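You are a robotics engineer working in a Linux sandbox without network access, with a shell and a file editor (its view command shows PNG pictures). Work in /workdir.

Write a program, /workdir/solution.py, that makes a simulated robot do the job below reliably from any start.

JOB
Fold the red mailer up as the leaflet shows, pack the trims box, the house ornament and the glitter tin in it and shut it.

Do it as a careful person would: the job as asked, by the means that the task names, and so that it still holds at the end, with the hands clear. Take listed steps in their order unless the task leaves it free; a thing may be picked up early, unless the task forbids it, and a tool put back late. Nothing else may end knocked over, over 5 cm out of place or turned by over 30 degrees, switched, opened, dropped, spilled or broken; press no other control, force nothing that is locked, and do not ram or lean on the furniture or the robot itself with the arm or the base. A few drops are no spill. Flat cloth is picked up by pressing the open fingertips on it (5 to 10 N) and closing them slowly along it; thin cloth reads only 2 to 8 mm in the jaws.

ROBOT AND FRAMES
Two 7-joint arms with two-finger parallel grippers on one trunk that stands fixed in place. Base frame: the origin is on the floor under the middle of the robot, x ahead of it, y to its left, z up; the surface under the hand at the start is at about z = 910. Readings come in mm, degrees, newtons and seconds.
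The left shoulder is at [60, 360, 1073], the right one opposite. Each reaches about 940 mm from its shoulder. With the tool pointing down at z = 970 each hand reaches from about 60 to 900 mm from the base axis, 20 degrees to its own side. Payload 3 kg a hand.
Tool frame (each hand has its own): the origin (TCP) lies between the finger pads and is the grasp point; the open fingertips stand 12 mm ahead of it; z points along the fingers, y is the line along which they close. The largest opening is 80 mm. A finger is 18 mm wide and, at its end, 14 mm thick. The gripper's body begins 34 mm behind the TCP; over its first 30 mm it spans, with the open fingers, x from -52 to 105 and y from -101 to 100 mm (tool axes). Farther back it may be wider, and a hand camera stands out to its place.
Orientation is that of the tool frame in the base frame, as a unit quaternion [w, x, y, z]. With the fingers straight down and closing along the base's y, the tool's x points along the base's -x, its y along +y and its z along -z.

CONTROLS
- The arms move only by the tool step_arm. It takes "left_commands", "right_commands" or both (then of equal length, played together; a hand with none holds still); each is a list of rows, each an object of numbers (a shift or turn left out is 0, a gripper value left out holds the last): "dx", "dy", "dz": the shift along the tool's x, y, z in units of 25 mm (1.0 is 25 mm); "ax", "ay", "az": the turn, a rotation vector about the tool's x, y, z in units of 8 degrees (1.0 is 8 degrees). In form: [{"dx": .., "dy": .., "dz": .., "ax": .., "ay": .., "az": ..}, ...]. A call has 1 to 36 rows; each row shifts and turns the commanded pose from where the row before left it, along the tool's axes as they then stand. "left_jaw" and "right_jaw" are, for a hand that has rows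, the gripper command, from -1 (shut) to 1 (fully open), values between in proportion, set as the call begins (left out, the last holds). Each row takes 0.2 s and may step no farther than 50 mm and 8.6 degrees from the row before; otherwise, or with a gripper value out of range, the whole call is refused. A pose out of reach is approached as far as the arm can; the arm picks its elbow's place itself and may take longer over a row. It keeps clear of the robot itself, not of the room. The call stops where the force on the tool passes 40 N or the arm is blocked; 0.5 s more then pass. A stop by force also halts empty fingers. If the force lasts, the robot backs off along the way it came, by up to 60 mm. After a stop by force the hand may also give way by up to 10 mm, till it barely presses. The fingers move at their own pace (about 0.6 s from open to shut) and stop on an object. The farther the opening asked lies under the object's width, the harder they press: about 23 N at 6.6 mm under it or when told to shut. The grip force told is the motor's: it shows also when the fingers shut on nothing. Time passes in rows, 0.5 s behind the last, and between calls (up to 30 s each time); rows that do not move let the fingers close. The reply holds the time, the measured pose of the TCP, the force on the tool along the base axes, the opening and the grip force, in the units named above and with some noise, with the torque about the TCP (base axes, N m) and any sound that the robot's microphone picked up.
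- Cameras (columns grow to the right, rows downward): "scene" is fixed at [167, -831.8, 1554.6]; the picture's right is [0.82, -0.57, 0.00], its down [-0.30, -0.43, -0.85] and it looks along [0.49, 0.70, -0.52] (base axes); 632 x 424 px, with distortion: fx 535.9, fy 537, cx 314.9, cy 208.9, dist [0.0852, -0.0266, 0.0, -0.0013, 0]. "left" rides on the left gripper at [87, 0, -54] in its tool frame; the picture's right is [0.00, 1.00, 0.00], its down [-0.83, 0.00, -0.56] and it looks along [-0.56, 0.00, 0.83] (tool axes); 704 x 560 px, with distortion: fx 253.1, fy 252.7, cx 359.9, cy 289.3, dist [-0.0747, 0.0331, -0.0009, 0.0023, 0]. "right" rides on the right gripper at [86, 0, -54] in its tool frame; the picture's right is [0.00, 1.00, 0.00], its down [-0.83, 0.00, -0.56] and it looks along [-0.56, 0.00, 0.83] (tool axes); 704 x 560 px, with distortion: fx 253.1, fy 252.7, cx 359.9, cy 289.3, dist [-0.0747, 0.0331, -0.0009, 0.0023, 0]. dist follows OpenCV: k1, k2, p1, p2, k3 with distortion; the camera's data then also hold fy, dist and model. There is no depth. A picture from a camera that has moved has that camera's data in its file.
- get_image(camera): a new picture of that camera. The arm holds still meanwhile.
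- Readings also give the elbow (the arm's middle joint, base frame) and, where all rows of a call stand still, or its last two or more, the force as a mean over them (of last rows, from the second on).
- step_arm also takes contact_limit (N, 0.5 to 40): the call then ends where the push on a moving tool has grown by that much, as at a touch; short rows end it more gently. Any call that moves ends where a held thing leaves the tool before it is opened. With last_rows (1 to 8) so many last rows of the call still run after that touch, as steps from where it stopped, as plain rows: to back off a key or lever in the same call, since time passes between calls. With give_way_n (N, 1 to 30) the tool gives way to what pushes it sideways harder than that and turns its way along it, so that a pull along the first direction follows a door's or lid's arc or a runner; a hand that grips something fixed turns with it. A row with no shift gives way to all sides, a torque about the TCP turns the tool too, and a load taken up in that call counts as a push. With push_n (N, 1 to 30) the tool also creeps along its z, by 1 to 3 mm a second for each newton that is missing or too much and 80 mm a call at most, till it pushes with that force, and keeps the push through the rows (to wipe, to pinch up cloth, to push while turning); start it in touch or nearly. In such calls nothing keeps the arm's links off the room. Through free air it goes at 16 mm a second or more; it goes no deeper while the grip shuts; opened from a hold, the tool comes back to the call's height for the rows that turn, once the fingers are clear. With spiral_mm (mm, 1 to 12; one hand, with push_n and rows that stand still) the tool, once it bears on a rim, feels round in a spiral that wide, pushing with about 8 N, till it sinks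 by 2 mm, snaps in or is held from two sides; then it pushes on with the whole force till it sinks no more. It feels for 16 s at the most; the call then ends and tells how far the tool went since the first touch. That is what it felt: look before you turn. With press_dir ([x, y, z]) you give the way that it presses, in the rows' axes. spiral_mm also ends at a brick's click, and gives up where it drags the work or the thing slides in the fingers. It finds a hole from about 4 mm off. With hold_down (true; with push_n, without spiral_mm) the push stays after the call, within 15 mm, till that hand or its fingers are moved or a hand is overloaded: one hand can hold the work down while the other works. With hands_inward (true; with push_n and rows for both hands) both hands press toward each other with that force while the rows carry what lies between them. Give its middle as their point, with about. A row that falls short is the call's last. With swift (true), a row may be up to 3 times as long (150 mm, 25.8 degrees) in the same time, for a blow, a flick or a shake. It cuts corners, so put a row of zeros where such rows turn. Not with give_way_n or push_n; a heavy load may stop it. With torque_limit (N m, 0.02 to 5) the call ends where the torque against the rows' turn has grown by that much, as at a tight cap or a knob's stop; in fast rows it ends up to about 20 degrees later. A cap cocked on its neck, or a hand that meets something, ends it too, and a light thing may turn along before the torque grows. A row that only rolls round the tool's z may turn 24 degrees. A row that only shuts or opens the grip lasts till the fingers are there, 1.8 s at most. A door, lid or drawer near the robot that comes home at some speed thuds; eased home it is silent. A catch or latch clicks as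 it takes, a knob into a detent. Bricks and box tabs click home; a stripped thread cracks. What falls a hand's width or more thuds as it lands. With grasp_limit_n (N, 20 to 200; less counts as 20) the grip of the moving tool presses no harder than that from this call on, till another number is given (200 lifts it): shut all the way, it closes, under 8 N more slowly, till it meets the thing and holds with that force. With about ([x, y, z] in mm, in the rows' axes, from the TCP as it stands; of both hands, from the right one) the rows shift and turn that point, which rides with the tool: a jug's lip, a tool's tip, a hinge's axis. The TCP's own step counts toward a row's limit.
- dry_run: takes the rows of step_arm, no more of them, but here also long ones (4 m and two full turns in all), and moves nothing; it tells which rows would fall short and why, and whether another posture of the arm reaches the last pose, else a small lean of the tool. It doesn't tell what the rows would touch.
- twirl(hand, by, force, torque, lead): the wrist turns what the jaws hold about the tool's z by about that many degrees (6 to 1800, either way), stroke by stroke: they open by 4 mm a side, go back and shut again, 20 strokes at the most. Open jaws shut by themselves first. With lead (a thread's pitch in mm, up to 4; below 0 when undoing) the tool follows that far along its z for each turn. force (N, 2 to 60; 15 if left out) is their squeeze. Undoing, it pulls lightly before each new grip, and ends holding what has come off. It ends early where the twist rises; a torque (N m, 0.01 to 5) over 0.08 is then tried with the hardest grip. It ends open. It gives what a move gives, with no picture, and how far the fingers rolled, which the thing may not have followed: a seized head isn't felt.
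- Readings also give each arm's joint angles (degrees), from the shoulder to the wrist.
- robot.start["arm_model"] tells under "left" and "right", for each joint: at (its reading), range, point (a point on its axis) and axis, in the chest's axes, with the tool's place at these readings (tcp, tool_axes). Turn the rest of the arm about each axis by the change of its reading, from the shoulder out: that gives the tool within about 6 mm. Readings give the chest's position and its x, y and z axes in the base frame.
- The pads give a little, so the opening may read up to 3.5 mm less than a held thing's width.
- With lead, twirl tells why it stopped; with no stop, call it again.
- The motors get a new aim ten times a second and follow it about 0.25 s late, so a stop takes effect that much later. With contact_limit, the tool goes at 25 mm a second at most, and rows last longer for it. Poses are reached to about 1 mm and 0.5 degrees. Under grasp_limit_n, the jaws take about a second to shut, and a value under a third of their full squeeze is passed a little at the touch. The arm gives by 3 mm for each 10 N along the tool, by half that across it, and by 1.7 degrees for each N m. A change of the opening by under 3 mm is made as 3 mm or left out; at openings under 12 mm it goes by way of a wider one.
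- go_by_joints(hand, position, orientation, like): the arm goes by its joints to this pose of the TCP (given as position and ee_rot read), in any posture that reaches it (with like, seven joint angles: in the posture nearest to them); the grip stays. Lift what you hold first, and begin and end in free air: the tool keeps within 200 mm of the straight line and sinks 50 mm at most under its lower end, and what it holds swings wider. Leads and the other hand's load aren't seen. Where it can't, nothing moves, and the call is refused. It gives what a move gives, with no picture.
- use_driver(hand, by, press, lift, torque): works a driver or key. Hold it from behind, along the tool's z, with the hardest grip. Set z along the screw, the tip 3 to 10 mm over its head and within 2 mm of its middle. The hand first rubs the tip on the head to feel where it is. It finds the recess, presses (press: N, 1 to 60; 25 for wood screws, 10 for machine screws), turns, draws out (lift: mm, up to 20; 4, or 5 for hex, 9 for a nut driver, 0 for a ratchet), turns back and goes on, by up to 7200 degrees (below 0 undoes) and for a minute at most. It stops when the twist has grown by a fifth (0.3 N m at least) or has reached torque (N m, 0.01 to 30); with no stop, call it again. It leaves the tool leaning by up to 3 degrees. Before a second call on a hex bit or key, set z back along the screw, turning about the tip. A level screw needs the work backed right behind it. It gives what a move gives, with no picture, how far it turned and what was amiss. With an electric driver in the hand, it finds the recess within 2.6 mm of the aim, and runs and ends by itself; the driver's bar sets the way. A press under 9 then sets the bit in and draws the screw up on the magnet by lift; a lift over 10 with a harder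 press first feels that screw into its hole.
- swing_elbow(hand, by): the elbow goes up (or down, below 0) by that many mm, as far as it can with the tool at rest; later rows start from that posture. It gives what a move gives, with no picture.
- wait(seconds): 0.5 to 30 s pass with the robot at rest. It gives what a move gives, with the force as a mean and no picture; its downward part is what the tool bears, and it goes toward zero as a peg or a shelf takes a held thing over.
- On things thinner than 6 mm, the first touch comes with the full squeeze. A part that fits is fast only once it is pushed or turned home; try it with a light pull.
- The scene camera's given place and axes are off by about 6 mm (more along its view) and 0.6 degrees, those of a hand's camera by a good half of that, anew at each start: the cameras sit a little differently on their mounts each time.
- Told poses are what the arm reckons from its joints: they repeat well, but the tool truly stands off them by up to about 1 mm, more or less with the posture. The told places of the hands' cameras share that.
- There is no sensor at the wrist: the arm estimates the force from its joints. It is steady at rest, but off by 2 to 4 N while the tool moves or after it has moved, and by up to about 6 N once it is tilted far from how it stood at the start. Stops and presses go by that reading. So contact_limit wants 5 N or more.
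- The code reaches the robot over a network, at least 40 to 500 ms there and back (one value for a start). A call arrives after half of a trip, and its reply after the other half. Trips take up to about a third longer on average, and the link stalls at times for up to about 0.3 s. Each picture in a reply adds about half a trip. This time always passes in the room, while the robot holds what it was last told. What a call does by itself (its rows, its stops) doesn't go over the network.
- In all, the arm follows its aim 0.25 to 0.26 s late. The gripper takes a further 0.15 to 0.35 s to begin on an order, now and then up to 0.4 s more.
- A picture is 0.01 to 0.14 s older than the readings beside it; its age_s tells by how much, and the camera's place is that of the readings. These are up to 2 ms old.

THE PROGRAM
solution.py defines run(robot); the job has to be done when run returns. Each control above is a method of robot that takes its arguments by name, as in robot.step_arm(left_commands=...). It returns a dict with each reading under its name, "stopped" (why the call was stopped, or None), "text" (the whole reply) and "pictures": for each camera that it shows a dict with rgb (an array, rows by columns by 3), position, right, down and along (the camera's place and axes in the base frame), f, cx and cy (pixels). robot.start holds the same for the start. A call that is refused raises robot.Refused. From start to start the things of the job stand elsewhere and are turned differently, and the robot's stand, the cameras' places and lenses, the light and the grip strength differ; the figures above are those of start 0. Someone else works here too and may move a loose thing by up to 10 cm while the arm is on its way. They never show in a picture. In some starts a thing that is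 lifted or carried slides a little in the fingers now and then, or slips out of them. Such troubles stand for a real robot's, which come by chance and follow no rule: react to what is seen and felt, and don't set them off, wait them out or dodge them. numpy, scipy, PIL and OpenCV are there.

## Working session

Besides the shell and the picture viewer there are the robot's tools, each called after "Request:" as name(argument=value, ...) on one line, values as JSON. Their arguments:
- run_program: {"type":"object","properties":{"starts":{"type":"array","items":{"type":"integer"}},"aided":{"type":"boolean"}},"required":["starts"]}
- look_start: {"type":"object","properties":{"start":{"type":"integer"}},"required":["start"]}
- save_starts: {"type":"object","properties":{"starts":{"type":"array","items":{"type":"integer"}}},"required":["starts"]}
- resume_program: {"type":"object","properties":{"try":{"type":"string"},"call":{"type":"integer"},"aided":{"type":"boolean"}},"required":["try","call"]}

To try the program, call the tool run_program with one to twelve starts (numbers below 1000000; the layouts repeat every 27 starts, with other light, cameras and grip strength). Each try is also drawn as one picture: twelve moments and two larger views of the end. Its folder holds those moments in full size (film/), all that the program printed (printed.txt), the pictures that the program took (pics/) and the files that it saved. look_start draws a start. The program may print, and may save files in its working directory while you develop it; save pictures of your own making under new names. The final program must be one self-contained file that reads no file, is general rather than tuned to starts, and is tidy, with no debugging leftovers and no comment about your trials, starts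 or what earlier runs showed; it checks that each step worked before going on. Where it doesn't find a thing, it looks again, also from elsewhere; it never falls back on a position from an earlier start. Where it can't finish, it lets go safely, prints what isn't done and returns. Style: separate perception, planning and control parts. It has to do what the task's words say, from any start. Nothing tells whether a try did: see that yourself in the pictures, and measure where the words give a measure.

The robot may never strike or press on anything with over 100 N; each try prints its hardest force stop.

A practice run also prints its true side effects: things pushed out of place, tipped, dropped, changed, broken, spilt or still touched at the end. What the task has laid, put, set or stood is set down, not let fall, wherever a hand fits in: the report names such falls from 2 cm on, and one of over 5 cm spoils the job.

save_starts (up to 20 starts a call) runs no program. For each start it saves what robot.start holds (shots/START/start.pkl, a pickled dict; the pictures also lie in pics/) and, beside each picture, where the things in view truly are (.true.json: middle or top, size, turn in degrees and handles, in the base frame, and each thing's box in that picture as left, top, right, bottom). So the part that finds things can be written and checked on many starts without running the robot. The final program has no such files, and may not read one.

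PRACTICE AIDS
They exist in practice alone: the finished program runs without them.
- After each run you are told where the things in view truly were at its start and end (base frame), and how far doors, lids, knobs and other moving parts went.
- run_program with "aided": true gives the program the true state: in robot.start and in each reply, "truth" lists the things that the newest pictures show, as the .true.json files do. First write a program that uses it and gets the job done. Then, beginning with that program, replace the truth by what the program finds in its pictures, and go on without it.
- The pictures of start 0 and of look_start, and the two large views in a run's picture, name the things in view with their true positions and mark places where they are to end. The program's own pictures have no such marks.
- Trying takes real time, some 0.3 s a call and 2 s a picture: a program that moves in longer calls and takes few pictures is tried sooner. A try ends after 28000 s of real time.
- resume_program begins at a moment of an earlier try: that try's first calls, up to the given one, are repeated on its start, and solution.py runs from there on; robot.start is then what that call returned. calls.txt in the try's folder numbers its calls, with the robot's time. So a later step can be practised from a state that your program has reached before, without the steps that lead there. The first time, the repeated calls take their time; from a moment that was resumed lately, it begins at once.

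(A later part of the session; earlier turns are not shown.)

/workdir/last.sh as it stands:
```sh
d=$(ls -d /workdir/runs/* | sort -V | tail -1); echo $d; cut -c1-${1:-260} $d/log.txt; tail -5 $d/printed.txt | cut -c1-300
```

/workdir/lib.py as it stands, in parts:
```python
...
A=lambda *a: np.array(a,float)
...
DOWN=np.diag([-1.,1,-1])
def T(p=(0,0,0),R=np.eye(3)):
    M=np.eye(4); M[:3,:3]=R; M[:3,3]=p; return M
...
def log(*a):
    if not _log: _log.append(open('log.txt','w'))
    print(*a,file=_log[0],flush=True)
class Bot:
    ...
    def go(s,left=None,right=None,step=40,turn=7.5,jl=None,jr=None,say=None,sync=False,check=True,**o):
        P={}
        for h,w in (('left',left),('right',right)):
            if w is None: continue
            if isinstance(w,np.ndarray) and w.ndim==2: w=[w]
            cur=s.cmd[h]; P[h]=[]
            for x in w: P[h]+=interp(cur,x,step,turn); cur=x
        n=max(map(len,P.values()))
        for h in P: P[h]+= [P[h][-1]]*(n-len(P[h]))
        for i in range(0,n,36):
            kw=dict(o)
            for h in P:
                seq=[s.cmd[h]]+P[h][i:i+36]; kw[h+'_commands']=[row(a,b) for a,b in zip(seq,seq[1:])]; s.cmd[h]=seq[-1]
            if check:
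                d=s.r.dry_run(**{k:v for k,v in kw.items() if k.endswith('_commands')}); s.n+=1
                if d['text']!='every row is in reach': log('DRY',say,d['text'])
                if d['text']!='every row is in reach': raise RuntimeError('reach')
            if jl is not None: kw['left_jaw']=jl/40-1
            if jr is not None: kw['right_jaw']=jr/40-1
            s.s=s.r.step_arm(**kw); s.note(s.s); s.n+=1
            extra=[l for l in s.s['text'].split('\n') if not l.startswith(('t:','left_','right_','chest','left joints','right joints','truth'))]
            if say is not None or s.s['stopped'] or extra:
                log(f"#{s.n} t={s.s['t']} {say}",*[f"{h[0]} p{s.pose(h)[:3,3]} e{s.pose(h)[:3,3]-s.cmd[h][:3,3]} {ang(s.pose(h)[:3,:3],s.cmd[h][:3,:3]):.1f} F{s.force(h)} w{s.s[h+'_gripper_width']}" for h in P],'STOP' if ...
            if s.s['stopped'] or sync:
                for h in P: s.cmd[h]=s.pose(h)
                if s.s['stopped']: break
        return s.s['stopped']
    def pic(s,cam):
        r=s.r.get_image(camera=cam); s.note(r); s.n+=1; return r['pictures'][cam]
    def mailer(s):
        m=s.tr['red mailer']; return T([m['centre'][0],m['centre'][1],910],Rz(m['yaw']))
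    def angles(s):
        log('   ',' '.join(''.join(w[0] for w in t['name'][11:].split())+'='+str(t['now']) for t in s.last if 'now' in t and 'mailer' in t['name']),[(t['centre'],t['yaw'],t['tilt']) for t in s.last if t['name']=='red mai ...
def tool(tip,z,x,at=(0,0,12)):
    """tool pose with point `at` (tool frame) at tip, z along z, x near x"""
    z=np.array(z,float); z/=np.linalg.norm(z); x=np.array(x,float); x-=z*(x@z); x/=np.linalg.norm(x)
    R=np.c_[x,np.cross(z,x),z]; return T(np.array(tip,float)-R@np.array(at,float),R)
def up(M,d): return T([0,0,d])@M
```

```bash
cd /workdir; sh last.sh 200
```

```text
/workdir/runs/009_start2
    lfe=-0.0 fw=0.0 low=-0.0 lwt=0.0 [([630.0, 126.0, 911.0], -92.0, 0)]
#4 t=7.6 press l p[635.6 285.1 927.8] e[ 0.  -0.2 -5.2] 0.1 F[-10.9  -1.8  30.9] w80.0 
#6 t=12.6 above r p[545.7 152.5 931.5] e[ 0.  -0.5  0.1] 0.3 F[0.4 0.6 1.9] w80.0 
#8 t=15.9 table r p[545.3 152.3 926.8] e[-0.4 -0.7  4.4] 0.4 F[0.  0.2 1.6] w80.0 STOP stopped in row 9 (right hand): the force on the tool changed by as much as was asked; the commanded pose now l
#10 t=18.0 in r p[548.3 152.6 926.5] e[-1.7  0.5 -0.3] 0.2 F[-3.9  0.8  2. ] w80.0 
    lwt=1.5 fw=0.0 low=-0.1 liw=-0.0 lbe=0.0 lfe=0.0 rfe=-0.0 bw=-0.0 row=-0.0 llw=0.0 [([630.0, 126.0, 912.0], -92.0, 0)]
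#12 t=21.4 20 r p[557.1 152.  949.4] e[0.1 0.1 0. ] 0.2 F[1.7 1.2 1.2] w80.0 
    lwt=1.5 low=-0.1 fw=0.0 liw=-0.0 lbe=0.8 lfe=0.1 rfe=-0.0 bw=-0.0 row=-0.0 llw=0.7 [([633.0, 127.0, 912.0], -91.0, 0)]
#14 t=23.7 40 r p[569.1 151.3 965.5] e[ 0.7 -0.2  0.3] 0.2 F[1.3 1.3 1.3] w80.0 
    lwt=1.5 low=-0.1 liw=-0.0 fw=0.0 lbe=0.8 lfe=0.1 rfe=-0.0 bw=-0.0 row=-0.0 llw=0.7 [([633.0, 127.0, 912.0], -91.0, 0)]
    lwt=1.5 low=-0.1 liw=-0.0 fw=0.0 lbe=0.8 lfe=0.1 rfe=-0.0 bw=-0.0 row=-0.0 llw=0.7 [([633.0, 127.0, 912.0], -91.0, 0)]
#17 t=26.1 back r p[544.1 151.9 964.7] e[ 0.7 -0.5 -0.5] 0.3 F[0.7 2.  1.9] w80.0 
    lwt=1.5 low=-0.1 liw=-0.0 fw=0.0 lbe=0.8 lfe=0.1 rfe=-0.0 llw=0.7 bw=-0.0 row=-0.0 [([633.0, 127.0, 912.0], -91.0, 0)]
#19 t=30.2 wait r p[543.7 153.1 964.9] e[ 0.3  0.7 -0.3] 0.4 F[0.1 1.8 1.8] w80.0 
    lwt=1.5 low=-0.1 liw=-0.0 fw=0.0 lbe=0.8 lfe=0.1 rfe=-0.0 llw=0.7 bw=-0.0 row=-0.0 [([632.0, 127.0, 912.0], -91.0, 0)]
    lwt=1.5 low=-0.1 liw=-0.0 fw=0.0 lbe=0.8 lfe=0.1 rfe=-0.0 llw=0.7 bw=-0.0 row=-0.0 [([632.0, 127.0, 912.0], -91.0, 0)]
```

```bash
cd /workdir; cat > solution.py <<'E'
import sys; sys.path.insert(0,'/workdir')
from lib import *
def run(robot):
    b=Bot(robot); M=b.mailer(); b.angles()
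    H=M@tool([0,20,3],[0,0,-1],[0,-1,0])
    b.go(right=T([0,-100,0])@b.cmd['right'])
    b.go(left=[up(H,60),up(H,3)])
    b.go(left=[b.cmd['left']]*6,push_n=10,say='press',sync=True)
    H=b.cmd['left']
    b.go(left=T([-115,0,0])@H,step=8,push_n=10,say='drag',sync=True); b.angles()
    b.go(left=up(b.cmd['left'],60)); b.pic('left'); b.angles()
    M=b.mailer()
    H=M@tool([-190,0,3],[np.sin(.4),0,-np.cos(.4)],[-1,0,0],at=(9,0,12))
    b.go(left=[up(H,60),up(H,5)])
    b.go(left=[b.cmd['left']]*10,push_n=25,press_dir=list(H[:3,:3].T@[0,0,-1]),hold_down=True,say='press')
    def at(th,r,tilt=50,gap=0):
        # near-side tip edge touching the outer face at radius r
        a=np.radians(th); t=np.radians(tilt)
        p=A(30,-54.1,1.5)+r*A(0,-np.cos(a),np.sin(a))+(1.5+gap)*A(0,-np.sin(a),-np.cos(a))
        return M@tool(p,[0,np.sin(t),-np.cos(t)],[0,-1,0],at=(-9,0,12))
    b.go(right=[T([-40,0,100])@at(0,50,gap=5),T([-40,0,-5])@at(0,50,gap=5)],jr=0,say='pre')
    b.go(right=at(0,50,gap=5),step=5,say='under'); b.pic('right'); b.angles()
    cur=-5
    for th in (10,20,40,60,90,110,130,150):
        tl=lambda a:50-max(0,min(30,(a-60)/2))
        b.go(right=[at(a,50,tl(a)) for a in np.arange(cur,th+.1,5)]+[at(th,50,tl(th))]*3,say=f'to {th}'); b.angles()
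        cur=max(-5,th-50)
        b.go(right=[at(a,50,tl(a)) for a in np.arange(th,cur-.1,-5)],say=f'back'); b.angles()
        robot.wait(seconds=5); b.go(right=b.cmd['right']); b.angles()
    b.pic('right'); b.angles()
E
```

```text
(no output)
```

Request:
run_program(starts=[2], aided=true)

```text
start 2: the program ran to its end; ended at 122 s after 77 calls; force stops 17, the hardest at 58 N; side effects: mailer left inner is still touched; picture: runs/010_start2/film.png
truly, at the start (base frame, mm): red mailer middle [630.0, 126.0, 911.0], turned -92.0 degrees; trims box middle [798.0, -95.0, 919.0], turned 25.0 degrees; red mailer inside top [634.0, 126.0, 913.0], turned -92.0 degrees; house ornament middle [500.0, -160.0, 919.0], turned -166.0 degrees; glitter tin middle [640.0, -185.0, 919.0], turned -36.0 degrees; red door gable middle [502.0, -350.0, 975.0], turned -135.0 degrees; window wall middle [442.0, -290.0, 949.0], turned -135.0 degrees; window wall middle [472.0, -320.0, 949.0], turned -135.0 degrees; snowy tree middle [565.0, -257.0, 957.0], turned -90.0 degrees; blue window gable middle [531.0, -380.0, 975.0], turned -135.0 degrees; red mailer left front ear middle [546.0, 248.0, 911.0], turned to -0.0 degrees (shut 90.0, open 0.0); red mailer front wall middle [542.0, 129.0, 911.0], turned to 0.0 degrees (shut 90.0, open 0.0); snowy tree middle [618.0, -310.0, 957.0], turned -90.0 degrees; red mailer left outer wall middle [633.0, 259.0, 911.0], turned to -0.0 degrees (shut 90.0, open 0.0); wall holder middle [487.0, -335.0, 919.0], turned -135.0 degrees; red mailer left wall top middle [634.0, 296.0, 911.0], turned to 0.0 degrees (shut 90.0, open 0.0)
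truly, at the end (base frame, mm): red mailer middle [587.0, 126.0, 912.0], turned -92.0 degrees; trims box middle [798.0, -95.0, 919.0], turned 25.0 degrees; red mailer inside top [591.0, 125.0, 913.0], turned -92.0 degrees; house ornament middle [500.0, -160.0, 919.0], turned -166.0 degrees; glitter tin middle [640.0, -185.0, 919.0], turned -36.0 degrees; red mailer left wall top middle [594.0, 295.0, 912.0], turned to -0.1 degrees (shut 90.0, open 0.0); red mailer left inner wall middle [595.0, 332.0, 912.0], turned to 0.1 degrees (shut 90.0, open 0.0); red mailer left outer wall middle [592.0, 258.0, 912.0], turned to 0.0 degrees (shut 90.0, open 0.0); red mailer front wall middle [499.0, 129.0, 912.0], turned to 0.1 degrees (shut 90.0, open 0.0); red mailer left front ear middle [505.0, 248.0, 912.0], turned to 0.0 degrees (shut 90.0, open 0.0); red mailer right front ear middle [496.0, 10.0, 912.0], turned to 0.0 degrees (shut 90.0, open 0.0); red mailer left back ear middle [678.0, 241.0, 912.0], turned to 0.0 degrees (shut 90.0, open 0.0); dishwasher start button middle [462.0, 132.0, 791.0], slid to -0.0 (shut 0.0, open 2.0); dishwasher tablet middle [620.0, 460.0, 917.0], turned -66.0 degrees; red mailer right outer wall middle [582.0, -7.0, 912.0], turned to 0.0 degrees (shut 90.0, open 0.0); red mailer left lid wing middle [765.0, 231.0, 912.0], turned to 0.1 degrees (shut 90.0, open 0.0)
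truly, parts that move: red mailer left front ear turns from 90 (shut) to 0 (open) degrees: -0 at the start, -0 to 0.1 on the way, 0 at the end; red mailer front wall turns from 90 (shut) to 0 (open) degrees: 0 at the start, 0 to 0.1 on the way, 0.1 at the end; red mailer left outer wall turns from 90 (shut) to 0 (open) degrees: -0 at the start, -0 to -0 on the way, 0 at the end; red mailer left wall top turns from 90 (shut) to 0 (open) degrees: 0 at the start, -0.7 to 0 on the way, -0.1 at the end; red mailer back wall turns from 90 (shut) to 0 (open) degrees: -0 at the start, -0 to -0 on the way, -0 at the end; red mailer right outer wall turns from 90 (shut) to 0 (open) degrees: -0 at the start, -0 to 0.1 on the way, 0 at the end; red mailer right back ear turns from 90 (shut) to 0 (open) degrees: 0 at the start, 0 to 0.1 on the way, 0.1 at the end; red mailer left back ear turns from 90 (shut) to 0 (open) degrees: 0 at the start, 0 to 0 on the way, 0 at the end
```

```bash
cd /workdir; sh last.sh 160
```

```text
/workdir/runs/010_start2
    lfe=-0.0 fw=0.0 low=-0.0 lwt=0.0 [([630.0, 126.0, 911.0], -92.0, 0)]
#6 t=7.8 press l p[650.1 125.4 925.6] e[ 0.1  0.1 -2.4] 0.2 F[-4.9  1.5 10.1] w80.0 
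#8 t=12.2 drag l p[537.1 126.  925.6] e[2.  0.6 0. ] 0.4 F[5.2 0.5 9.2] w80.0 
    fw=0.0 rfe=0.0 lfe=0.1 bw=-0.0 row=0.0 low=0.0 rwt=0.0 lwt=-0.0 rbe=0.1 lbe=0.0 riw=0.0 [([585.0, 125.0, 912.0], -92.0, 0)]
    fw=0.1 rfe=0.0 lfe=0.1 bw=-0.0 row=0.1 low=0.0 rwt=0.0 lwt=-0.0 rbe=0.1 lbe=0.0 riw=0.0 [([585.0, 125.0, 912.0], -92.0, 0)]
#15 t=22.5 press l p[589.2 311.9 927.5] e[-2.3  0.6 -5.1] 0.2 F[-5.7 -1.3 24.8] w80.0 
#17 t=27.7 pre r p[424.8 100.4 901.5] e[-0.1  1.2  0.7] 0.2 F[1.5 1.8 0.4] w0.0 
#19 t=30.7 under r p[439.9  99.4 903.6] e[-25.    0.2  -2.2] 1.1 F[-0.2  2.5  1.4] w10.1 STOP stops so far: 1, the hardest at 51 N stopped in row 9 (right hand)
    lwt=-0.5 liw=0.5 low=0.0 fw=0.1 rfe=0.0 lfe=0.1 lbe=0.0 row=0.0 llw=0.1 [([586.0, 126.0, 912.0], -92.0, 0)]
#22 t=33.2 to 10 r p[440.2 102.8 903. ] e[-25.2   3.6 -16.5] 1.4 F[-5.6  0.4  2. ] w0.0 STOP stops so far: 2, the hardest at 51 N stopped in row 2 (right hand):
    lwt=-0.1 liw=0.2 low=-0.0 fw=0.1 rfe=0.0 lfe=0.0 lbe=0.0 row=0.0 llw=0.1 [([586.0, 126.0, 912.0], -92.0, 0)]
#24 t=35.2 back r p[440.2 102.6 903.1] e[-25.1   3.4  -3.4] 1.9 F[-3.1  1.7 -0.4] w0.0 STOP stops so far: 3, the hardest at 51 N stopped in row 2 (right hand): 
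    lwt=-0.1 liw=0.1 low=-0.0 fw=0.1 rfe=0.0 lfe=0.0 lbe=0.0 row=0.0 llw=0.1 [([586.0, 126.0, 912.0], -92.0, 0)]
#26 t=42.8 None r p[440.2 102.8 903.1] e[0.  0.2 0. ] 0.2 F[-4.6 -0.3  0. ] w0.0  stops so far: 3, the hardest at 51 N
    lwt=-0.1 liw=0.1 low=-0.0 fw=0.1 rfe=0.0 lfe=0.0 lbe=0.0 row=0.0 llw=0.1 [([586.0, 126.0, 912.0], -92.0, 0)]
#28 t=44.5 to 20 r p[440.1 103.7 902.7] e[-27.3   4.6 -25.3] 1.7 F[-7.9 -0.1  0.5] w0.0 STOP stops so far: 4, the hardest at 58 N stopped in row 2 (right hand):
    lwt=-0.1 liw=0.1 low=-0.0 fw=0.1 lfe=0.0 rfe=0.0 lbe=0.0 row=0.0 llw=0.1 [([587.0, 126.0, 912.0], -92.0, 0)]
#30 t=46.2 back r p[440.2 103.5 903. ] e[-25.1   4.3  -3.5] 2.1 F[-4.5  0.9 -1.4] w0.0 STOP stops so far: 5, the hardest at 58 N stopped in row 2 (right hand): 
    lwt=-0.1 liw=0.1 low=0.0 fw=0.1 lfe=0.0 rfe=0.0 lbe=0.0 row=0.0 llw=0.1 [([587.0, 126.0, 912.0], -92.0, 0)]
#32 t=53.8 None r p[440.2 103.5 903. ] e[0. 0. 0.] 0.2 F[-4.4  0.9 -1.3] w0.0  stops so far: 5, the hardest at 58 N
    lwt=-0.1 liw=0.1 low=0.0 fw=0.1 lfe=0.0 rfe=0.0 lbe=0.0 row=0.0 llw=0.1 [([587.0, 126.0, 912.0], -92.0, 0)]
#34 t=55.7 to 40 r p[440.1 103.9 902.9] e[-35.6   5.1 -40.4] 1.9 F[-4.4  0.7 -0.5] w0.0 STOP stops so far: 6, the hardest at 58 N stopped in row 2 (right hand):
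    lwt=-0.1 liw=0.1 low=0.0 fw=0.1 lfe=0.0 rfe=0.0 lbe=0.0 row=0.0 llw=0.1 [([587.0, 126.0, 912.0], -92.0, 0)]
#36 t=57.5 back r p[440.3 102.9 906.7] e[-25.    3.7   0.2] 2.6 F[-1.1  1.5  0.9] w0.0 STOP stops so far: 7, the hardest at 58 N stopped in row 2 (right hand): 
    lwt=-0.1 liw=0.1 low=0.0 fw=0.1 rfe=0.0 lfe=0.0 lbe=0.0 row=0.0 llw=0.1 [([587.0, 126.0, 912.0], -92.0, 0)]
#38 t=65.8 None r p[439.7 102.3 906.3] e[-0.6 -0.6 -0.4] 0.2 F[0.  2.4 0.8] w0.0  stops so far: 7, the hardest at 58 N
    lwt=-0.1 liw=0.1 low=0.0 fw=0.1 rfe=0.0 lfe=0.0 lbe=0.0 row=-0.0 llw=0.1 [([587.0, 126.0, 912.0], -92.0, 0)]
#40 t=67.6 to 60 r p[440.2 102.8 906. ] e[-48.4   4.5 -48.9] 2.0 F[-3.6  1.5  2. ] w0.0 STOP stops so far: 8, the hardest at 58 N stopped in row 2 (right hand):
    lwt=-0.1 liw=0.1 low=0.0 fw=0.1 rfe=0.0 lfe=0.0 lbe=0.0 row=0.0 llw=0.1 [([587.0, 126.0, 912.0], -92.0, 0)]
#42 t=69.3 back r p[440.3 102.6 906.5] e[-25.1   3.4 -13. ] 2.8 F[-1.3  1.4 -0.4] w0.0 STOP stops so far: 9, the hardest at 58 N stopped in row 2 (right hand): 
    lwt=-0.1 liw=0.1 low=0.0 fw=0.1 rfe=0.0 lfe=0.0 lbe=0.0 row=0.0 llw=0.1 [([587.0, 126.0, 912.0], -92.0, 0)]
#44 t=76.8 None r p[440.2 103.  906.7] e[-0.1  0.4  0.2] 0.1 F[0.  2.  0.7] w0.0  stops so far: 9, the hardest at 58 N
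    lwt=-0.1 liw=0.1 low=0.0 fw=0.1 rfe=0.0 lfe=0.0 lbe=0.0 row=-0.0 llw=0.1 [([587.0, 126.0, 912.0], -92.0, 0)]
#46 t=78.6 to 90 r p[440.2 102.6 906.5] e[-73.9   5.1 -59.7] 14.0 F[-4.5 -1.   1.7] w0.0 STOP stops so far: 10, the hardest at 58 N stopped in row 2 (right hand
    lwt=-0.1 liw=0.1 low=0.0 fw=0.1 rfe=0.0 lfe=0.0 lbe=0.0 row=-0.0 llw=0.1 [([587.0, 126.0, 912.0], -92.0, 0)]
#48 t=80.4 back r p[440.3 102.  906.9] e[-35.4   3.2 -36.4] 4.6 F[-2.9 -0.6  0.4] w0.0 STOP stops so far: 11, the hardest at 58 N stopped in row 2 (right hand):
    lwt=-0.1 liw=0.1 low=0.0 fw=0.1 rfe=0.0 lfe=0.0 lbe=0.0 row=0.0 llw=0.1 [([587.0, 126.0, 912.0], -92.0, 0)]
#50 t=88.0 None r p[440.3 102.  906.9] e[0. 0. 0.] 0.1 F[-2.6 -0.7  0. ] w0.0  stops so far: 11, the hardest at 58 N
    lwt=-0.1 liw=0.1 low=0.0 fw=0.1 rfe=0.0 lfe=0.0 lbe=0.0 row=-0.0 llw=0.1 [([587.0, 126.0, 912.0], -92.0, 0)]
#52 t=89.9 to 110 r p[440.3 101.9 907.1] e[-92.    5.1 -59. ] 21.6 F[-0.6  1.2 -0.7] w0.0 STOP stops so far: 12, the hardest at 58 N stopped in row 2 (right han
    lwt=-0.1 liw=0.1 low=0.0 fw=0.1 rfe=0.0 lfe=0.0 lbe=0.0 row=-0.0 llw=0.1 [([587.0, 126.0, 912.0], -92.0, 0)]
#54 t=91.6 back r p[440.4 102.8 907.7] e[-48.2   4.5 -47.2] 7.9 F[-3.9  2.2 -2.4] w0.2 STOP stops so far: 13, the hardest at 58 N stopped in row 2 (right hand):
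    lwt=-0.1 liw=0.1 low=0.0 fw=0.1 rfe=0.0 lfe=0.0 lbe=0.0 row=0.0 llw=0.1 [([587.0, 126.0, 912.0], -92.0, 0)]
#56 t=99.3 None r p[440.4 102.6 907.7] e[ 0.  -0.2  0. ] 0.2 F[-3.2  2.2 -1.1] w0.0  stops so far: 13, the hardest at 58 N
    lwt=-0.1 liw=0.1 low=0.0 fw=0.1 rfe=0.0 lfe=0.0 lbe=0.0 row=-0.0 llw=0.1 [([587.0, 126.0, 912.0], -92.0, 0)]
#58 t=101.0 to 130 r p[440.3 102.6 908. ] e[-108.     6.3  -51. ] 24.1 F[-0.4  0.8 -0.4] w0.0 STOP stops so far: 14, the hardest at 58 N stopped in row 2 (right
    lwt=-0.1 liw=0.1 low=0.0 fw=0.1 rfe=0.0 lfe=0.0 lbe=0.0 row=-0.0 llw=0.1 [([587.0, 126.0, 912.0], -92.0, 0)]
#60 t=102.8 back r p[440.7 104.9 908.9] e[-64.4   7.1 -55. ] 3.9 F[-3.6  1.6  2.5] w1.2 STOP stops so far: 15, the hardest at 58 N stopped in row 2 (right hand)
    lwt=-0.1 liw=0.2 low=-0.0 fw=0.1 lfe=0.0 rfe=0.0 lbe=0.0 row=-0.0 llw=0.1 [([587.0, 126.0, 912.0], -92.0, 0)]
#62 t=110.3 None r p[440.6 104.8 908.8] e[-0.1 -0.1 -0.1] 0.2 F[-3.5  1.8  1.9] w1.2  stops so far: 15, the hardest at 58 N
    lwt=-0.1 liw=0.1 low=0.0 fw=0.1 lfe=0.0 rfe=0.0 lbe=0.0 row=-0.0 llw=0.1 [([587.0, 126.0, 912.0], -92.0, 0)]
#64 t=112.0 to 150 r p[440.7 104.3 908.9] e[-119.2    8.4  -37.1] 20.3 F[-1.2  0.8  0. ] w1.4 STOP stops so far: 16, the hardest at 58 N stopped in row 2 (right
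    lwt=-0.1 liw=0.1 low=0.0 fw=0.1 lfe=0.0 rfe=0.0 lbe=0.0 row=0.0 llw=0.1 [([587.0, 126.0, 912.0], -92.0, 0)]
#66 t=113.8 back r p[440.8 105.6 909.6] e[-82.5   8.5 -57.3] 8.5 F[-2.9  2.   2.4] w3.2 STOP stops so far: 17, the hardest at 58 N stopped in row 2 (right hand)
    lwt=-0.1 liw=0.1 low=0.0 fw=0.1 lfe=0.0 rfe=0.0 lbe=0.0 row=0.0 llw=0.1 [([587.0, 126.0, 912.0], -92.0, 0)]
#68 t=121.3 None r p[440.8 105.5 909.6] e[ 0.  -0.1  0. ] 0.2 F[-2.1  2.3 -0.1] w3.2  stops so far: 17, the hardest at 58 N
    lwt=-0.1 liw=0.1 low=0.0 fw=0.1 lfe=0.0 rfe=0.0 lbe=0.0 row=0.0 llw=0.1 [([587.0, 126.0, 912.0], -92.0, 0)]
    lwt=-0.1 liw=0.1 low=0.0 fw=0.1 lfe=0.0 rfe=0.0 lbe=0.0 row=0.0 llw=0.1 [([587.0, 126.0, 912.0], -92.0, 0)]
```

```bash
cd /workdir; python3 - <<'E'
s=open('lib.py').read()
s=s.replace("                if s.s['stopped']: break","""                if s.s['stopped'] and 'contact_limit' not in o: raise RuntimeError(s.s['stopped'])
                if s.s['stopped']: break""")
s=s.replace("def angles(s):\n        log('   ',' '.join(''.join(w[0] for w in t['name'][11:].split())+'='+str(t['now']) for t in s.last if 'now' in t and 'mailer' in t['name'])","def angles(s):\n        log('   ',' '.join(sorted(''.join(w[0] for w in t['name'][11:].split())+'='+str(t['now']) for t in s.last if 'now' in t and 'mailer' in t['name'] and abs(t['now'])>1.5))")
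open('lib.py','w').write(s)
E
cat > solution.py <<'E'
import sys; sys.path.insert(0,'/workdir')
from lib import *
def run(robot):
    b=Bot(robot); M=b.mailer(); b.angles()
    b.go(right=T([0,-100,0])@b.cmd['right'])
    for tilt,f,jaw,d in ((0,4,80,-30),(30,8,80,-30),(-30,8,80,-30),(30,8,0,30),(0,8,0,-30),(45,20,80,-30)):
        M=b.mailer(); t=np.radians(tilt)
        H=M@tool([0,20,3],[0,np.sin(t),-np.cos(t)],[0,-1,0],at=(9*np.sign(tilt),0,12))
        dn=list(H[:3,:3].T@[0,0,-1])
        b.go(left=[up(H,30),up(H,3)],jl=jaw)
        b.go(left=[b.cmd['left']]*8,push_n=f,press_dir=dn,say=f'press {tilt} {f} {jaw}',sync=True)
        b.go(left=T([d,0,0])@b.cmd['left'],step=4,push_n=f,press_dir=dn,say='drag',sync=True); b.angles()
        b.go(left=up(b.cmd['left'],30))
E
```

```text
(no output)
```

Request:
run_program(starts=[2], aided=true)

```text
start 2: the program crashed; ended at 65 s after 48 calls; force stops 1, the hardest at 40 N; side effects: mailer front is still touched; picture: runs/011_start2/film.png
truly, at the start (base frame, mm): red mailer middle [630.0, 126.0, 911.0], turned -92.0 degrees; trims box middle [798.0, -95.0, 919.0], turned 25.0 degrees; red mailer inside top [634.0, 126.0, 913.0], turned -92.0 degrees; house ornament middle [500.0, -160.0, 919.0], turned -166.0 degrees; glitter tin middle [640.0, -185.0, 919.0], turned -36.0 degrees; red door gable middle [502.0, -350.0, 975.0], turned -135.0 degrees; window wall middle [442.0, -290.0, 949.0], turned -135.0 degrees; window wall middle [472.0, -320.0, 949.0], turned -135.0 degrees; snowy tree middle [565.0, -257.0, 957.0], turned -90.0 degrees; blue window gable middle [531.0, -380.0, 975.0], turned -135.0 degrees; red mailer left front ear middle [546.0, 248.0, 911.0], turned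 to -0.0 degrees (shut 90.0, open 0.0); red mailer front wall middle [542.0, 129.0, 911.0], turned to 0.0 degrees (shut 90.0, open 0.0); snowy tree middle [618.0, -310.0, 957.0], turned -90.0 degrees; red mailer left outer wall middle [633.0, 259.0, 911.0], turned to -0.0 degrees (shut 90.0, open 0.0); wall holder middle [487.0, -335.0, 919.0], turned -135.0 degrees; red mailer left wall top middle [634.0, 296.0, 911.0], turned to 0.0 degrees (shut 90.0, open 0.0)
truly, at the end (base frame, mm): red mailer middle [580.0, 124.0, 912.0], turned -92.0 degrees; trims box middle [798.0, -95.0, 919.0], turned 25.0 degrees; red mailer inside top [584.0, 124.0, 913.0], turned -92.0 degrees; house ornament middle [500.0, -160.0, 919.0], turned -166.0 degrees; glitter tin middle [640.0, -185.0, 919.0], turned -36.0 degrees; red mailer back wall middle [668.0, 122.0, 912.0], turned to -0.0 degrees (shut 90.0, open 0.0); red mailer front wall middle [492.0, 127.0, 911.0], turned to 0.0 degrees (shut 90.0, open 0.0); red mailer right outer wall middle [576.0, -8.0, 912.0], turned to 0.0 degrees (shut 90.0, open 0.0); red mailer left outer wall middle [583.0, 257.0, 912.0], turned to 0.0 degrees (shut 90.0, open 0.0); red mailer right back ear middle [663.0, 3.0, 912.0], turned to 0.2 degrees (shut 90.0, open 0.0); red mailer left back ear middle [670.0, 241.0, 912.0], turned to 0.2 degrees (shut 90.0, open 0.0); red mailer right front ear middle [490.0, 8.0, 912.0], turned to 0.1 degrees (shut 90.0, open 0.0); red mailer left front ear middle [497.0, 245.0, 912.0], turned to 0.3 degrees (shut 90.0, open 0.0); red mailer lid middle [754.0, 120.0, 912.0], turned to -0.0 degrees (shut 90.0, open 0.0); red mailer right wall top middle [575.0, -46.0, 912.0], turned to -0.0 degrees (shut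 90.0, open 0.0); red mailer left wall top middle [584.0, 294.0, 912.0], turned to -0.0 degrees (shut 90.0, open 0.0)
truly, parts that move: red mailer left front ear turns from 90 (shut) to 0 (open) degrees: -0 at the start, -0 to 0.3 on the way, 0.3 at the end; red mailer front wall turns from 90 (shut) to 0 (open) degrees: 0 at the start, 0 to 0.1 on the way, 0 at the end; red mailer left outer wall turns from 90 (shut) to 0 (open) degrees: -0 at the start, -0 to 0.6 on the way, 0 at the end; red mailer left wall top turns from 90 (shut) to 0 (open) degrees: 0 at the start, 0 to 0 on the way, -0 at the end; red mailer back wall turns from 90 (shut) to 0 (open) degrees: -0 at the start, -0 to -0 on the way, -0 at the end; red mailer right outer wall turns from 90 (shut) to 0 (open) degrees: -0 at the start, -0 to -0 on the way, 0 at the end; red mailer right back ear turns from 90 (shut) to 0 (open) degrees: 0 at the start, 0 to 0.2 on the way, 0.2 at the end; red mailer left back ear turns from 90 (shut) to 0 (open) degrees: 0 at the start, 0 to 0.2 on the way, 0.2 at the end
Traceback (most recent call last):
  File "solution.py", line 12, in run
    b.go(left=T([d,0,0])@b.cmd['left'],step=4,push_n=f,press_dir=dn,say='drag',sync=True); b.angles()
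    ~~~~^^^^^^^^^^^^^^^^^^^^^^^^^^^^^^^^^^^^^^^^^^^^^^^^^^^^^^^^^^^^^^^^^^^^^^^^^^^^^^^^^
  File "/workdir/lib.py", line 58, in go
    if s.s['stopped'] and 'contact_limit' not in o: raise RuntimeError(s.s['stopped'])
                                                    ^^^^^^^^^^^^^^^^^^^^^^^^^^^^^^^^^^
RuntimeError: stopped in row 8 (left hand): the force on the tool passed its limit at 40 N (the readings are from after the stop); the commanded pose is now the measured one
```

```bash
cd /workdir; sh last.sh 160
```

```text
/workdir/runs/011_start2
     [([630.0, 126.0, 911.0], -92.0, 0)]
#6 t=8.1 press 0 4 80 l p[649.9 125.6 925.5] e[-0.1  0.3 -2.5] 0.1 F[-2.2  0.7  4.4] w80.0 
#8 t=11.1 drag l p[620.1 125.4 925.5] e[ 0.2 -0.2  0. ] 0.2 F[2.9 1.1 4.1] w80.0 
     [([622.0, 126.0, 911.0], -92.0, 0)]
#14 t=18.4 press 30 8 80 l p[643.8 125.  928.4] e[ 0.  -0.2 -2.5] 0.1 F[-2.   3.4  7.2] w79.8 
#16 t=21.5 drag l p[615.7 125.5 928.4] e[1.9 0.5 0. ] 0.3 F[3.5 0.1 6.5] w80.0 
     [([601.0, 126.0, 911.0], -92.0, 0)]
#22 t=29.5 press -30 8 80 l p[617.7 125.4 928.2] e[-1.5  0.  -2.7] 0.4 F[-3.7  2.8  6.9] w80.0 
#24 t=32.6 drag l p[589.7 126.5 927.9] e[ 2.   1.1 -0.3] 0.3 F[2.5 1.7 6.7] w79.8 
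     [([582.0, 126.0, 911.0], -92.0, 0)]
#30 t=40.6 press 30 8 0 l p[600.1 124.6 928.3] e[-2.7 -0.6 -2.6] 0.3 F[-1.9  1.2  8. ] w0.0 
#32 t=43.7 drag l p[629.5 124.5 928.3] e[-0.6 -0.1  0. ] 0.2 F[-8.5 -0.5 10.6] w0.0 
     [([604.0, 124.0, 911.0], -92.0, 0)]
#38 t=50.9 press 0 8 0 l p[625.6 122.7 925.5] e[ 1.6 -0.6 -2.5] 0.3 F[-3.9  3.5  7.7] w0.0 
#40 t=53.9 drag l p[597.9 123.6 925.6] e[2.3 0.9 0.1] 0.2 F[4.8 0.7 6.9] w0.0 
     [([595.0, 124.0, 911.0], -92.0, 0)]
#46 t=61.8 press 45 20 80 l p[611.8 122.5 938.8] e[-1.1 -0.9  8. ] 2.7 F[ 3.5  1.1 20. ] w80.0 
#48 t=64.7 drag l p[591.1 124.4 939.3] e[9.3 1.9 0.5] 0.8 F[-0.7  0.6  2. ] w80.0 STOP stops so far: 1, the hardest at 40 N stopped in row 8 (left hand): the fo
    ~~~~^^^^^^^^^^^^^^^^^^^^^^^^^^^^^^^^^^^^^^^^^^^^^^^^^^^^^^^^^^^^^^^^^^^^^^^^^^^^^^^^^
  File "/workdir/lib.py", line 58, in go
    if s.s['stopped'] and 'contact_limit' not in o: raise RuntimeError(s.s['stopped'])
                                                    ^^^^^^^^^^^^^^^^^^^^^^^^^^^^^^^^^^
RuntimeError: stopped in row 8 (left hand): the force on the tool passed its limit at 40 N (the readings are from after the stop); the commanded pose is now the measured one
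```

```bash
cd /workdir; cat > solution.py <<'E'
import sys; sys.path.insert(0,'/workdir')
from lib import *
def run(robot):
    b=Bot(robot); M=b.mailer(); b.angles()
    b.go(right=T([0,-100,0])@b.cmd['right'])
    t=np.radians(-20)
    H=M@tool([0,20,3],[0,np.sin(t),-np.cos(t)],[0,-1,0],at=(-9,0,12)); dn=list(H[:3,:3].T@[0,0,-1])
    b.go(left=[up(H,30),up(H,3)])
    b.go(left=[b.cmd['left']]*8,push_n=8,press_dir=dn,sync=True)
    b.go(left=T([-122,0,0])@b.cmd['left'],step=6,push_n=8,press_dir=dn,say='drag',sync=True); b.angles()
    b.go(left=up(b.cmd['left'],60)); b.pic('left')
    M=b.mailer(); assert M[0,3]<528
    H=M@tool([-190,0,3],[np.sin(.4),0,-np.cos(.4)],[-1,0,0],at=(9,0,12))
    b.go(left=[up(H,60),up(H,5)])
    b.go(left=[b.cmd['left']]*10,push_n=25,press_dir=list(H[:3,:3].T@[0,0,-1]),hold_down=True,say='press')
    def at(th,r,tilt=50,gap=0):
        a=np.radians(th); t=np.radians(tilt)
        p=A(30,-54.1,1.5)+r*A(0,-np.cos(a),np.sin(a))+(1.5+gap)*A(0,-np.sin(a),-np.cos(a))
        return M@tool(p,[0,np.sin(t),-np.cos(t)],[0,1,0],at=(9,0,12))
    S=T([-25,0,100])@at(0,55,gap=15)
    b.go(right=[T(S[:3,3]+[0,-100,100],Rz(-90)@DOWN),S,T([-25,0,0])@at(0,55,gap=15)],jr=0,say='pre')
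    b.go(right=at(0,55,gap=15),step=5,say='under'); b.pic('right'); b.angles()
    cur=-15
    for th in (0,10,20,40,60,90,110,130,150):
        tl=lambda a:50-max(0,min(30,(a-60)/2))
        b.go(right=[at(a,55,tl(a)) for a in np.arange(cur,th+.1,5)]+[at(th,55,tl(th))]*3,say=f'to {th}'); b.angles()
        cur=max(-15,th-60)
        b.go(right=[at(a,55,tl(a)) for a in np.arange(th,cur-.1,-5)],say=f'back'); b.angles()
        if th in (40,90,130): robot.wait(seconds=10); b.go(right=b.cmd['right']); b.angles()
    b.pic('right'); b.angles()
E
```

```text
(no output)
```

Request:
run_program(starts=[2], aided=true)

```text
start 2: the program crashed; ended at 16 s after 11 calls; force stops 0; side effects: none; picture: runs/012_start2/film.png
truly, at the start (base frame, mm): red mailer middle [630.0, 126.0, 911.0], turned -92.0 degrees; trims box middle [798.0, -95.0, 919.0], turned 25.0 degrees; red mailer inside top [634.0, 126.0, 913.0], turned -92.0 degrees; house ornament middle [500.0, -160.0, 919.0], turned -166.0 degrees; glitter tin middle [640.0, -185.0, 919.0], turned -36.0 degrees; red door gable middle [502.0, -350.0, 975.0], turned -135.0 degrees; window wall middle [442.0, -290.0, 949.0], turned -135.0 degrees; window wall middle [472.0, -320.0, 949.0], turned -135.0 degrees; snowy tree middle [565.0, -257.0, 957.0], turned -90.0 degrees; blue window gable middle [531.0, -380.0, 975.0], turned -135.0 degrees; red mailer left front ear middle [546.0, 248.0, 911.0], turned to -0.0 degrees (shut 90.0, open 0.0); red mailer front wall middle [542.0, 129.0, 911.0], turned to 0.0 degrees (shut 90.0, open 0.0); snowy tree middle [618.0, -310.0, 957.0], turned -90.0 degrees; red mailer left outer wall middle [633.0, 259.0, 911.0], turned to -0.0 degrees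 (shut 90.0, open 0.0); wall holder middle [487.0, -335.0, 919.0], turned -135.0 degrees; red mailer left wall top middle [634.0, 296.0, 911.0], turned to 0.0 degrees (shut 90.0, open 0.0)
truly, at the end (base frame, mm): red mailer middle [558.0, 126.0, 912.0], turned -92.0 degrees; trims box middle [798.0, -95.0, 919.0], turned 25.0 degrees; red mailer inside top [562.0, 126.0, 913.0], turned -92.0 degrees; house ornament middle [500.0, -160.0, 919.0], turned -166.0 degrees; glitter tin middle [640.0, -185.0, 919.0], turned -36.0 degrees; red mailer front wall middle [470.0, 129.0, 912.0], turned to 0.1 degrees (shut 90.0, open 0.0); red mailer back wall middle [646.0, 122.0, 912.0], turned to -0.0 degrees (shut 90.0, open 0.0); red mailer right front ear middle [467.0, 11.0, 912.0], turned to 0.0 degrees (shut 90.0, open 0.0); red mailer left front ear middle [476.0, 248.0, 912.0], turned to 0.0 degrees (shut 90.0, open 0.0); red mailer right outer wall middle [553.0, -7.0, 912.0], turned to 0.0 degrees (shut 90.0, open 0.0); red mailer left outer wall middle [564.0, 258.0, 912.0], turned to 0.0 degrees (shut 90.0, open 0.0); red mailer right back ear middle [640.0, 3.0, 912.0], turned to 0.0 degrees (shut 90.0, open 0.0); red mailer right wall top middle [551.0, -44.0, 912.0], turned to 0.0 degrees (shut 90.0, open 0.0); red mailer left back ear middle [649.0, 241.0, 912.0], turned to 0.1 degrees (shut 90.0, open 0.0); red mailer left wall top middle [565.0, 295.0, 912.0], turned to 0.0 degrees (shut 90.0, open 0.0); red mailer right inner wall middle [550.0, -81.0, 912.0], turned to 0.0 degrees (shut 90.0, open 0.0)
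truly, parts that move: red mailer left front ear turns from 90 (shut) to 0 (open) degrees: -0 at the start, -0 to -0 on the way, 0 at the end; red mailer front wall turns from 90 (shut) to 0 (open) degrees: 0 at the start, 0 to 0.1 on the way, 0.1 at the end; red mailer left outer wall turns from 90 (shut) to 0 (open) degrees: -0 at the start, -0 to -0 on the way, 0 at the end; red mailer left wall top turns from 90 (shut) to 0 (open) degrees: 0 at the start, 0 to 0 on the way, 0 at the end; red mailer back wall turns from 90 (shut) to 0 (open) degrees: -0 at the start, -0 to -0 on the way, -0 at the end; red mailer right outer wall turns from 90 (shut) to 0 (open) degrees: -0 at the start, -0 to -0 on the way, 0 at the end; red mailer right back ear turns from 90 (shut) to 0 (open) degrees: 0 at the start, 0 to 0 on the way, 0 at the end; red mailer left back ear turns from 90 (shut) to 0 (open) degrees: 0 at the start, 0 to 0.1 on the way, 0.1 at the end
Traceback (most recent call last):
  File "solution.py", line 12, in run
    M=b.mailer(); assert M[0,3]<528
                         ^^^^^^^^^^
AssertionError
```

```bash
cd /workdir; sh last.sh 160
```

```text
/workdir/runs/012_start2
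     [([630.0, 126.0, 911.0], -92.0, 0)]
#8 t=13.6 drag l p[524.2 124.8 927.6] e[ 0.6 -0.7 -0.3] 0.4 F[3.7 1.2 6.8] w79.8 
     [([558.0, 126.0, 911.0], -92.0, 0)]
  File "solution.py", line 12, in run
    M=b.mailer(); assert M[0,3]<528
                         ^^^^^^^^^^
AssertionError
```

```bash
cd /workdir; python3 - <<'E'
s=open('solution.py').read()
a=s.index("    t=np.radians(-20)"); e=s.index("    M=b.mailer(); assert")
s=s[:a]+"""    t=np.radians(-35)
    while b.mailer()[0,3]>520:
        M=b.mailer()
        H=M@tool([0,50,3],[0,np.sin(t),-np.cos(t)],[0,-1,0],at=(-9,0,12)); dn=list(H[:3,:3].T@[0,0,-1])
        b.go(left=[up(H,30),up(H,3)])
        b.go(left=[b.cmd['left']]*8,push_n=8,press_dir=dn,sync=True)
        b.go(left=T([(510-M[0,3])*1.2,0,0])@b.cmd['left'],step=6,push_n=8,press_dir=dn,say='drag',sync=True); b.angles()
        b.go(left=up(b.cmd['left'],30))
    b.pic('left')
"""+s[e:]
open('solution.py','w').write(s)
E
```

```text
(no output)
```

Request:
run_program(starts=[2], aided=true)

```text
start 2: the program crashed; ended at 35 s after 24 calls; force stops 0; side effects: mailer left inner is still touched; picture: runs/013_start2/film.png
truly, at the start (base frame, mm): red mailer middle [630.0, 126.0, 911.0], turned -92.0 degrees; trims box middle [798.0, -95.0, 919.0], turned 25.0 degrees; red mailer inside top [634.0, 126.0, 913.0], turned -92.0 degrees; house ornament middle [500.0, -160.0, 919.0], turned -166.0 degrees; glitter tin middle [640.0, -185.0, 919.0], turned -36.0 degrees; red door gable middle [502.0, -350.0, 975.0], turned -135.0 degrees; window wall middle [442.0, -290.0, 949.0], turned -135.0 degrees; window wall middle [472.0, -320.0, 949.0], turned -135.0 degrees; snowy tree middle [565.0, -257.0, 957.0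], turned -90.0 degrees; blue window gable middle [531.0, -380.0, 975.0], turned -135.0 degrees; red mailer left front ear middle [546.0, 248.0, 911.0], turned to -0.0 degrees (shut 90.0, open 0.0); red mailer front wall middle [542.0, 129.0, 911.0], turned to 0.0 degrees (shut 90.0, open 0.0); snowy tree middle [618.0, -310.0, 957.0], turned -90.0 degrees; red mailer left outer wall middle [633.0, 259.0, 911.0], turned to -0.0 degrees (shut 90.0, open 0.0); wall holder middle [487.0, -335.0, 919.0], turned -135.0 degrees; red mailer left wall top middle [634.0, 296.0, 911.0], turned to 0.0 degrees (shut 90.0, open 0.0)
truly, at the end (base frame, mm): red mailer middle [519.0, 126.0, 912.0], turned -91.0 degrees; trims box middle [798.0, -95.0, 919.0], turned 25.0 degrees; red mailer inside top [523.0, 126.0, 913.0], turned -91.0 degrees; house ornament middle [500.0, -160.0, 919.0], turned -166.0 degrees; glitter tin middle [640.0, -185.0, 919.0], turned -36.0 degrees; red mailer left wall top middle [523.0, 295.0, 911.0], turned to -0.6 degrees (shut 90.0, open 0.0); red mailer left inner wall middle [524.0, 332.0, 911.0], turned to 0.7 degrees (shut 90.0, open 0.0); red mailer left outer wall middle [522.0, 258.0, 912.0], turned to -0.1 degrees (shut 90.0, open 0.0); red mailer left front ear middle [435.0, 247.0, 912.0], turned to 0.0 degrees (shut 90.0, open 0.0); red mailer left back ear middle [608.0, 242.0, 912.0], turned to 0.2 degrees (shut 90.0, open 0.0); dishwasher program dial middle [453.0, 415.0, 797.0], turned to 0.0 degrees (shut 0.0, open 240.0); red mailer left lid wing middle [696.0, 233.0, 912.0], turned to 0.1 degrees (shut 90.0, open 0.0); red mailer front wall middle [431.0, 128.0, 912.0], turned to 0.1 degrees (shut 90.0, open 0.0); red mailer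 back wall middle [607.0, 123.0, 912.0], turned to -0.0 degrees (shut 90.0, open 0.0); red mailer lid middle [693.0, 121.0, 912.0], turned to 0.0 degrees (shut 90.0, open 0.0); red door gable middle [502.0, -350.0, 975.0], turned -135.0 degrees
truly, parts that move: red mailer left front ear turns from 90 (shut) to 0 (open) degrees: -0 at the start, -0 to -0 on the way, 0 at the end; red mailer front wall turns from 90 (shut) to 0 (open) degrees: 0 at the start, 0 to 0.1 on the way, 0.1 at the end; red mailer left outer wall turns from 90 (shut) to 0 (open) degrees: -0 at the start, -0.1 to 0.1 on the way, -0.1 at the end; red mailer left wall top turns from 90 (shut) to 0 (open) degrees: 0 at the start, -0.6 to 0 on the way, -0.6 at the end; red mailer back wall turns from 90 (shut) to 0 (open) degrees: -0 at the start, -0 to -0 on the way, -0 at the end; red mailer right back ear turns from 90 (shut) to 0 (open) degrees: 0 at the start, 0 to 0 on the way, 0 at the end; red mailer lid turns from 90 (shut) to 0 (open) degrees: -0 at the start, -0 to -0 on the way, 0 at the end; red mailer left back ear turns from 90 (shut) to 0 (open) degrees: 0 at the start, 0 to 0.2 on the way, 0.2 at the end
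Traceback (most recent call last):
  File "solution.py", line 24, in run
    b.go(right=[T(S[:3,3]+[0,-100,100],Rz(-90)@DOWN),S,T([-25,0,0])@at(0,55,gap=15)],jr=0,say='pre')
    ~~~~^^^^^^^^^^^^^^^^^^^^^^^^^^^^^^^^^^^^^^^^^^^^^^^^^^^^^^^^^^^^^^^^^^^^^^^^^^^^^^^^^^^^^^^^^^^^
  File "/workdir/lib.py", line 49, in go
    if d['text']!='every row is in reach': raise RuntimeError('reach')
                                           ^^^^^^^^^^^^^^^^^^^^^^^^^^^
RuntimeError: reach
```

```bash
cd /workdir; sh last.sh 160
```

```text
/workdir/runs/013_start2
     [([630.0, 126.0, 911.0], -92.0, 0)]
#8 t=14.2 drag l p[536.  125.  928.3] e[ 1.1  0.5 -0.1] 0.3 F[ 5.2 -0.5  8.7] w79.8 
     [([541.0, 126.0, 911.0], -92.0, 0)]
#16 t=23.6 drag l p[554.4 124.2 928.2] e[ 2.4 -0.1  0. ] 0.3 F[3.7 2.7 6. ] w80.0 
     [([519.0, 126.0, 911.0], -91.0, 0)]
#23 t=34.0 press l p[520.  312.  927.6] e[-2.3 -0.4 -5. ] 0.2 F[-7.5 -2.8 25. ] w79.1 
DRY pre right hand would fall short: row 17, 18, 19, 20, 21, 22, 23, 24, 25, 26, 27, 28, 29 (row 17: the arm would meet the robot's body; short by 7.0 mm and 5.
    ~~~~^^^^^^^^^^^^^^^^^^^^^^^^^^^^^^^^^^^^^^^^^^^^^^^^^^^^^^^^^^^^^^^^^^^^^^^^^^^^^^^^^^^^^^^^^^^^
  File "/workdir/lib.py", line 49, in go
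    if d['text']!='every row is in reach': raise RuntimeError('reach')
                                           ^^^^^^^^^^^^^^^^^^^^^^^^^^^
RuntimeError: reach
```

```bash
cd /workdir; cat > solution.py <<'E'
import sys; sys.path.insert(0,'/workdir')
from lib import *
def run(robot):
    b=Bot(robot); M=T([519,126,910],Rz(-91))
    def at(th,r,tilt=28,gap=0):
        a=np.radians(th); t=np.radians(tilt)
        p=A(50,-54.1,1.5)+r*A(0,-np.cos(a),np.sin(a))+(1.5+gap)*A(0,-np.sin(a),-np.cos(a))
        return M@tool(p,[0,np.sin(t),-np.cos(t)],[0,1,0],at=(9,0,12))
    S=T([-15,0,120])@at(0,58,gap=20)
    b.go(right=[T(S[:3,3]+[60,-100,100],Rz(-90)@DOWN),S,T([-15,0,0])@at(0,58,gap=20)],jr=0,say='pre')
    b.go(right=at(0,58,gap=20),step=5,say='under'); b.pic('right'); b.angles()
    cur=-20
    for th in (-10,0,10,20,40,60,90,110,130,150):
        b.go(right=[at(a,58) for a in np.arange(cur,th+.1,5)]+[at(th,58)]*3,say=f'to {th}'); b.angles()
        cur=max(-20,th-60)
        b.go(right=[at(a,58) for a in np.arange(th,cur-.1,-5)],say=f'back'); b.angles()
        if th in (40,90,130): robot.wait(seconds=10); b.go(right=b.cmd['right']); b.angles()
    b.pic('right'); b.angles()
E
```

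```text
(no output)
```

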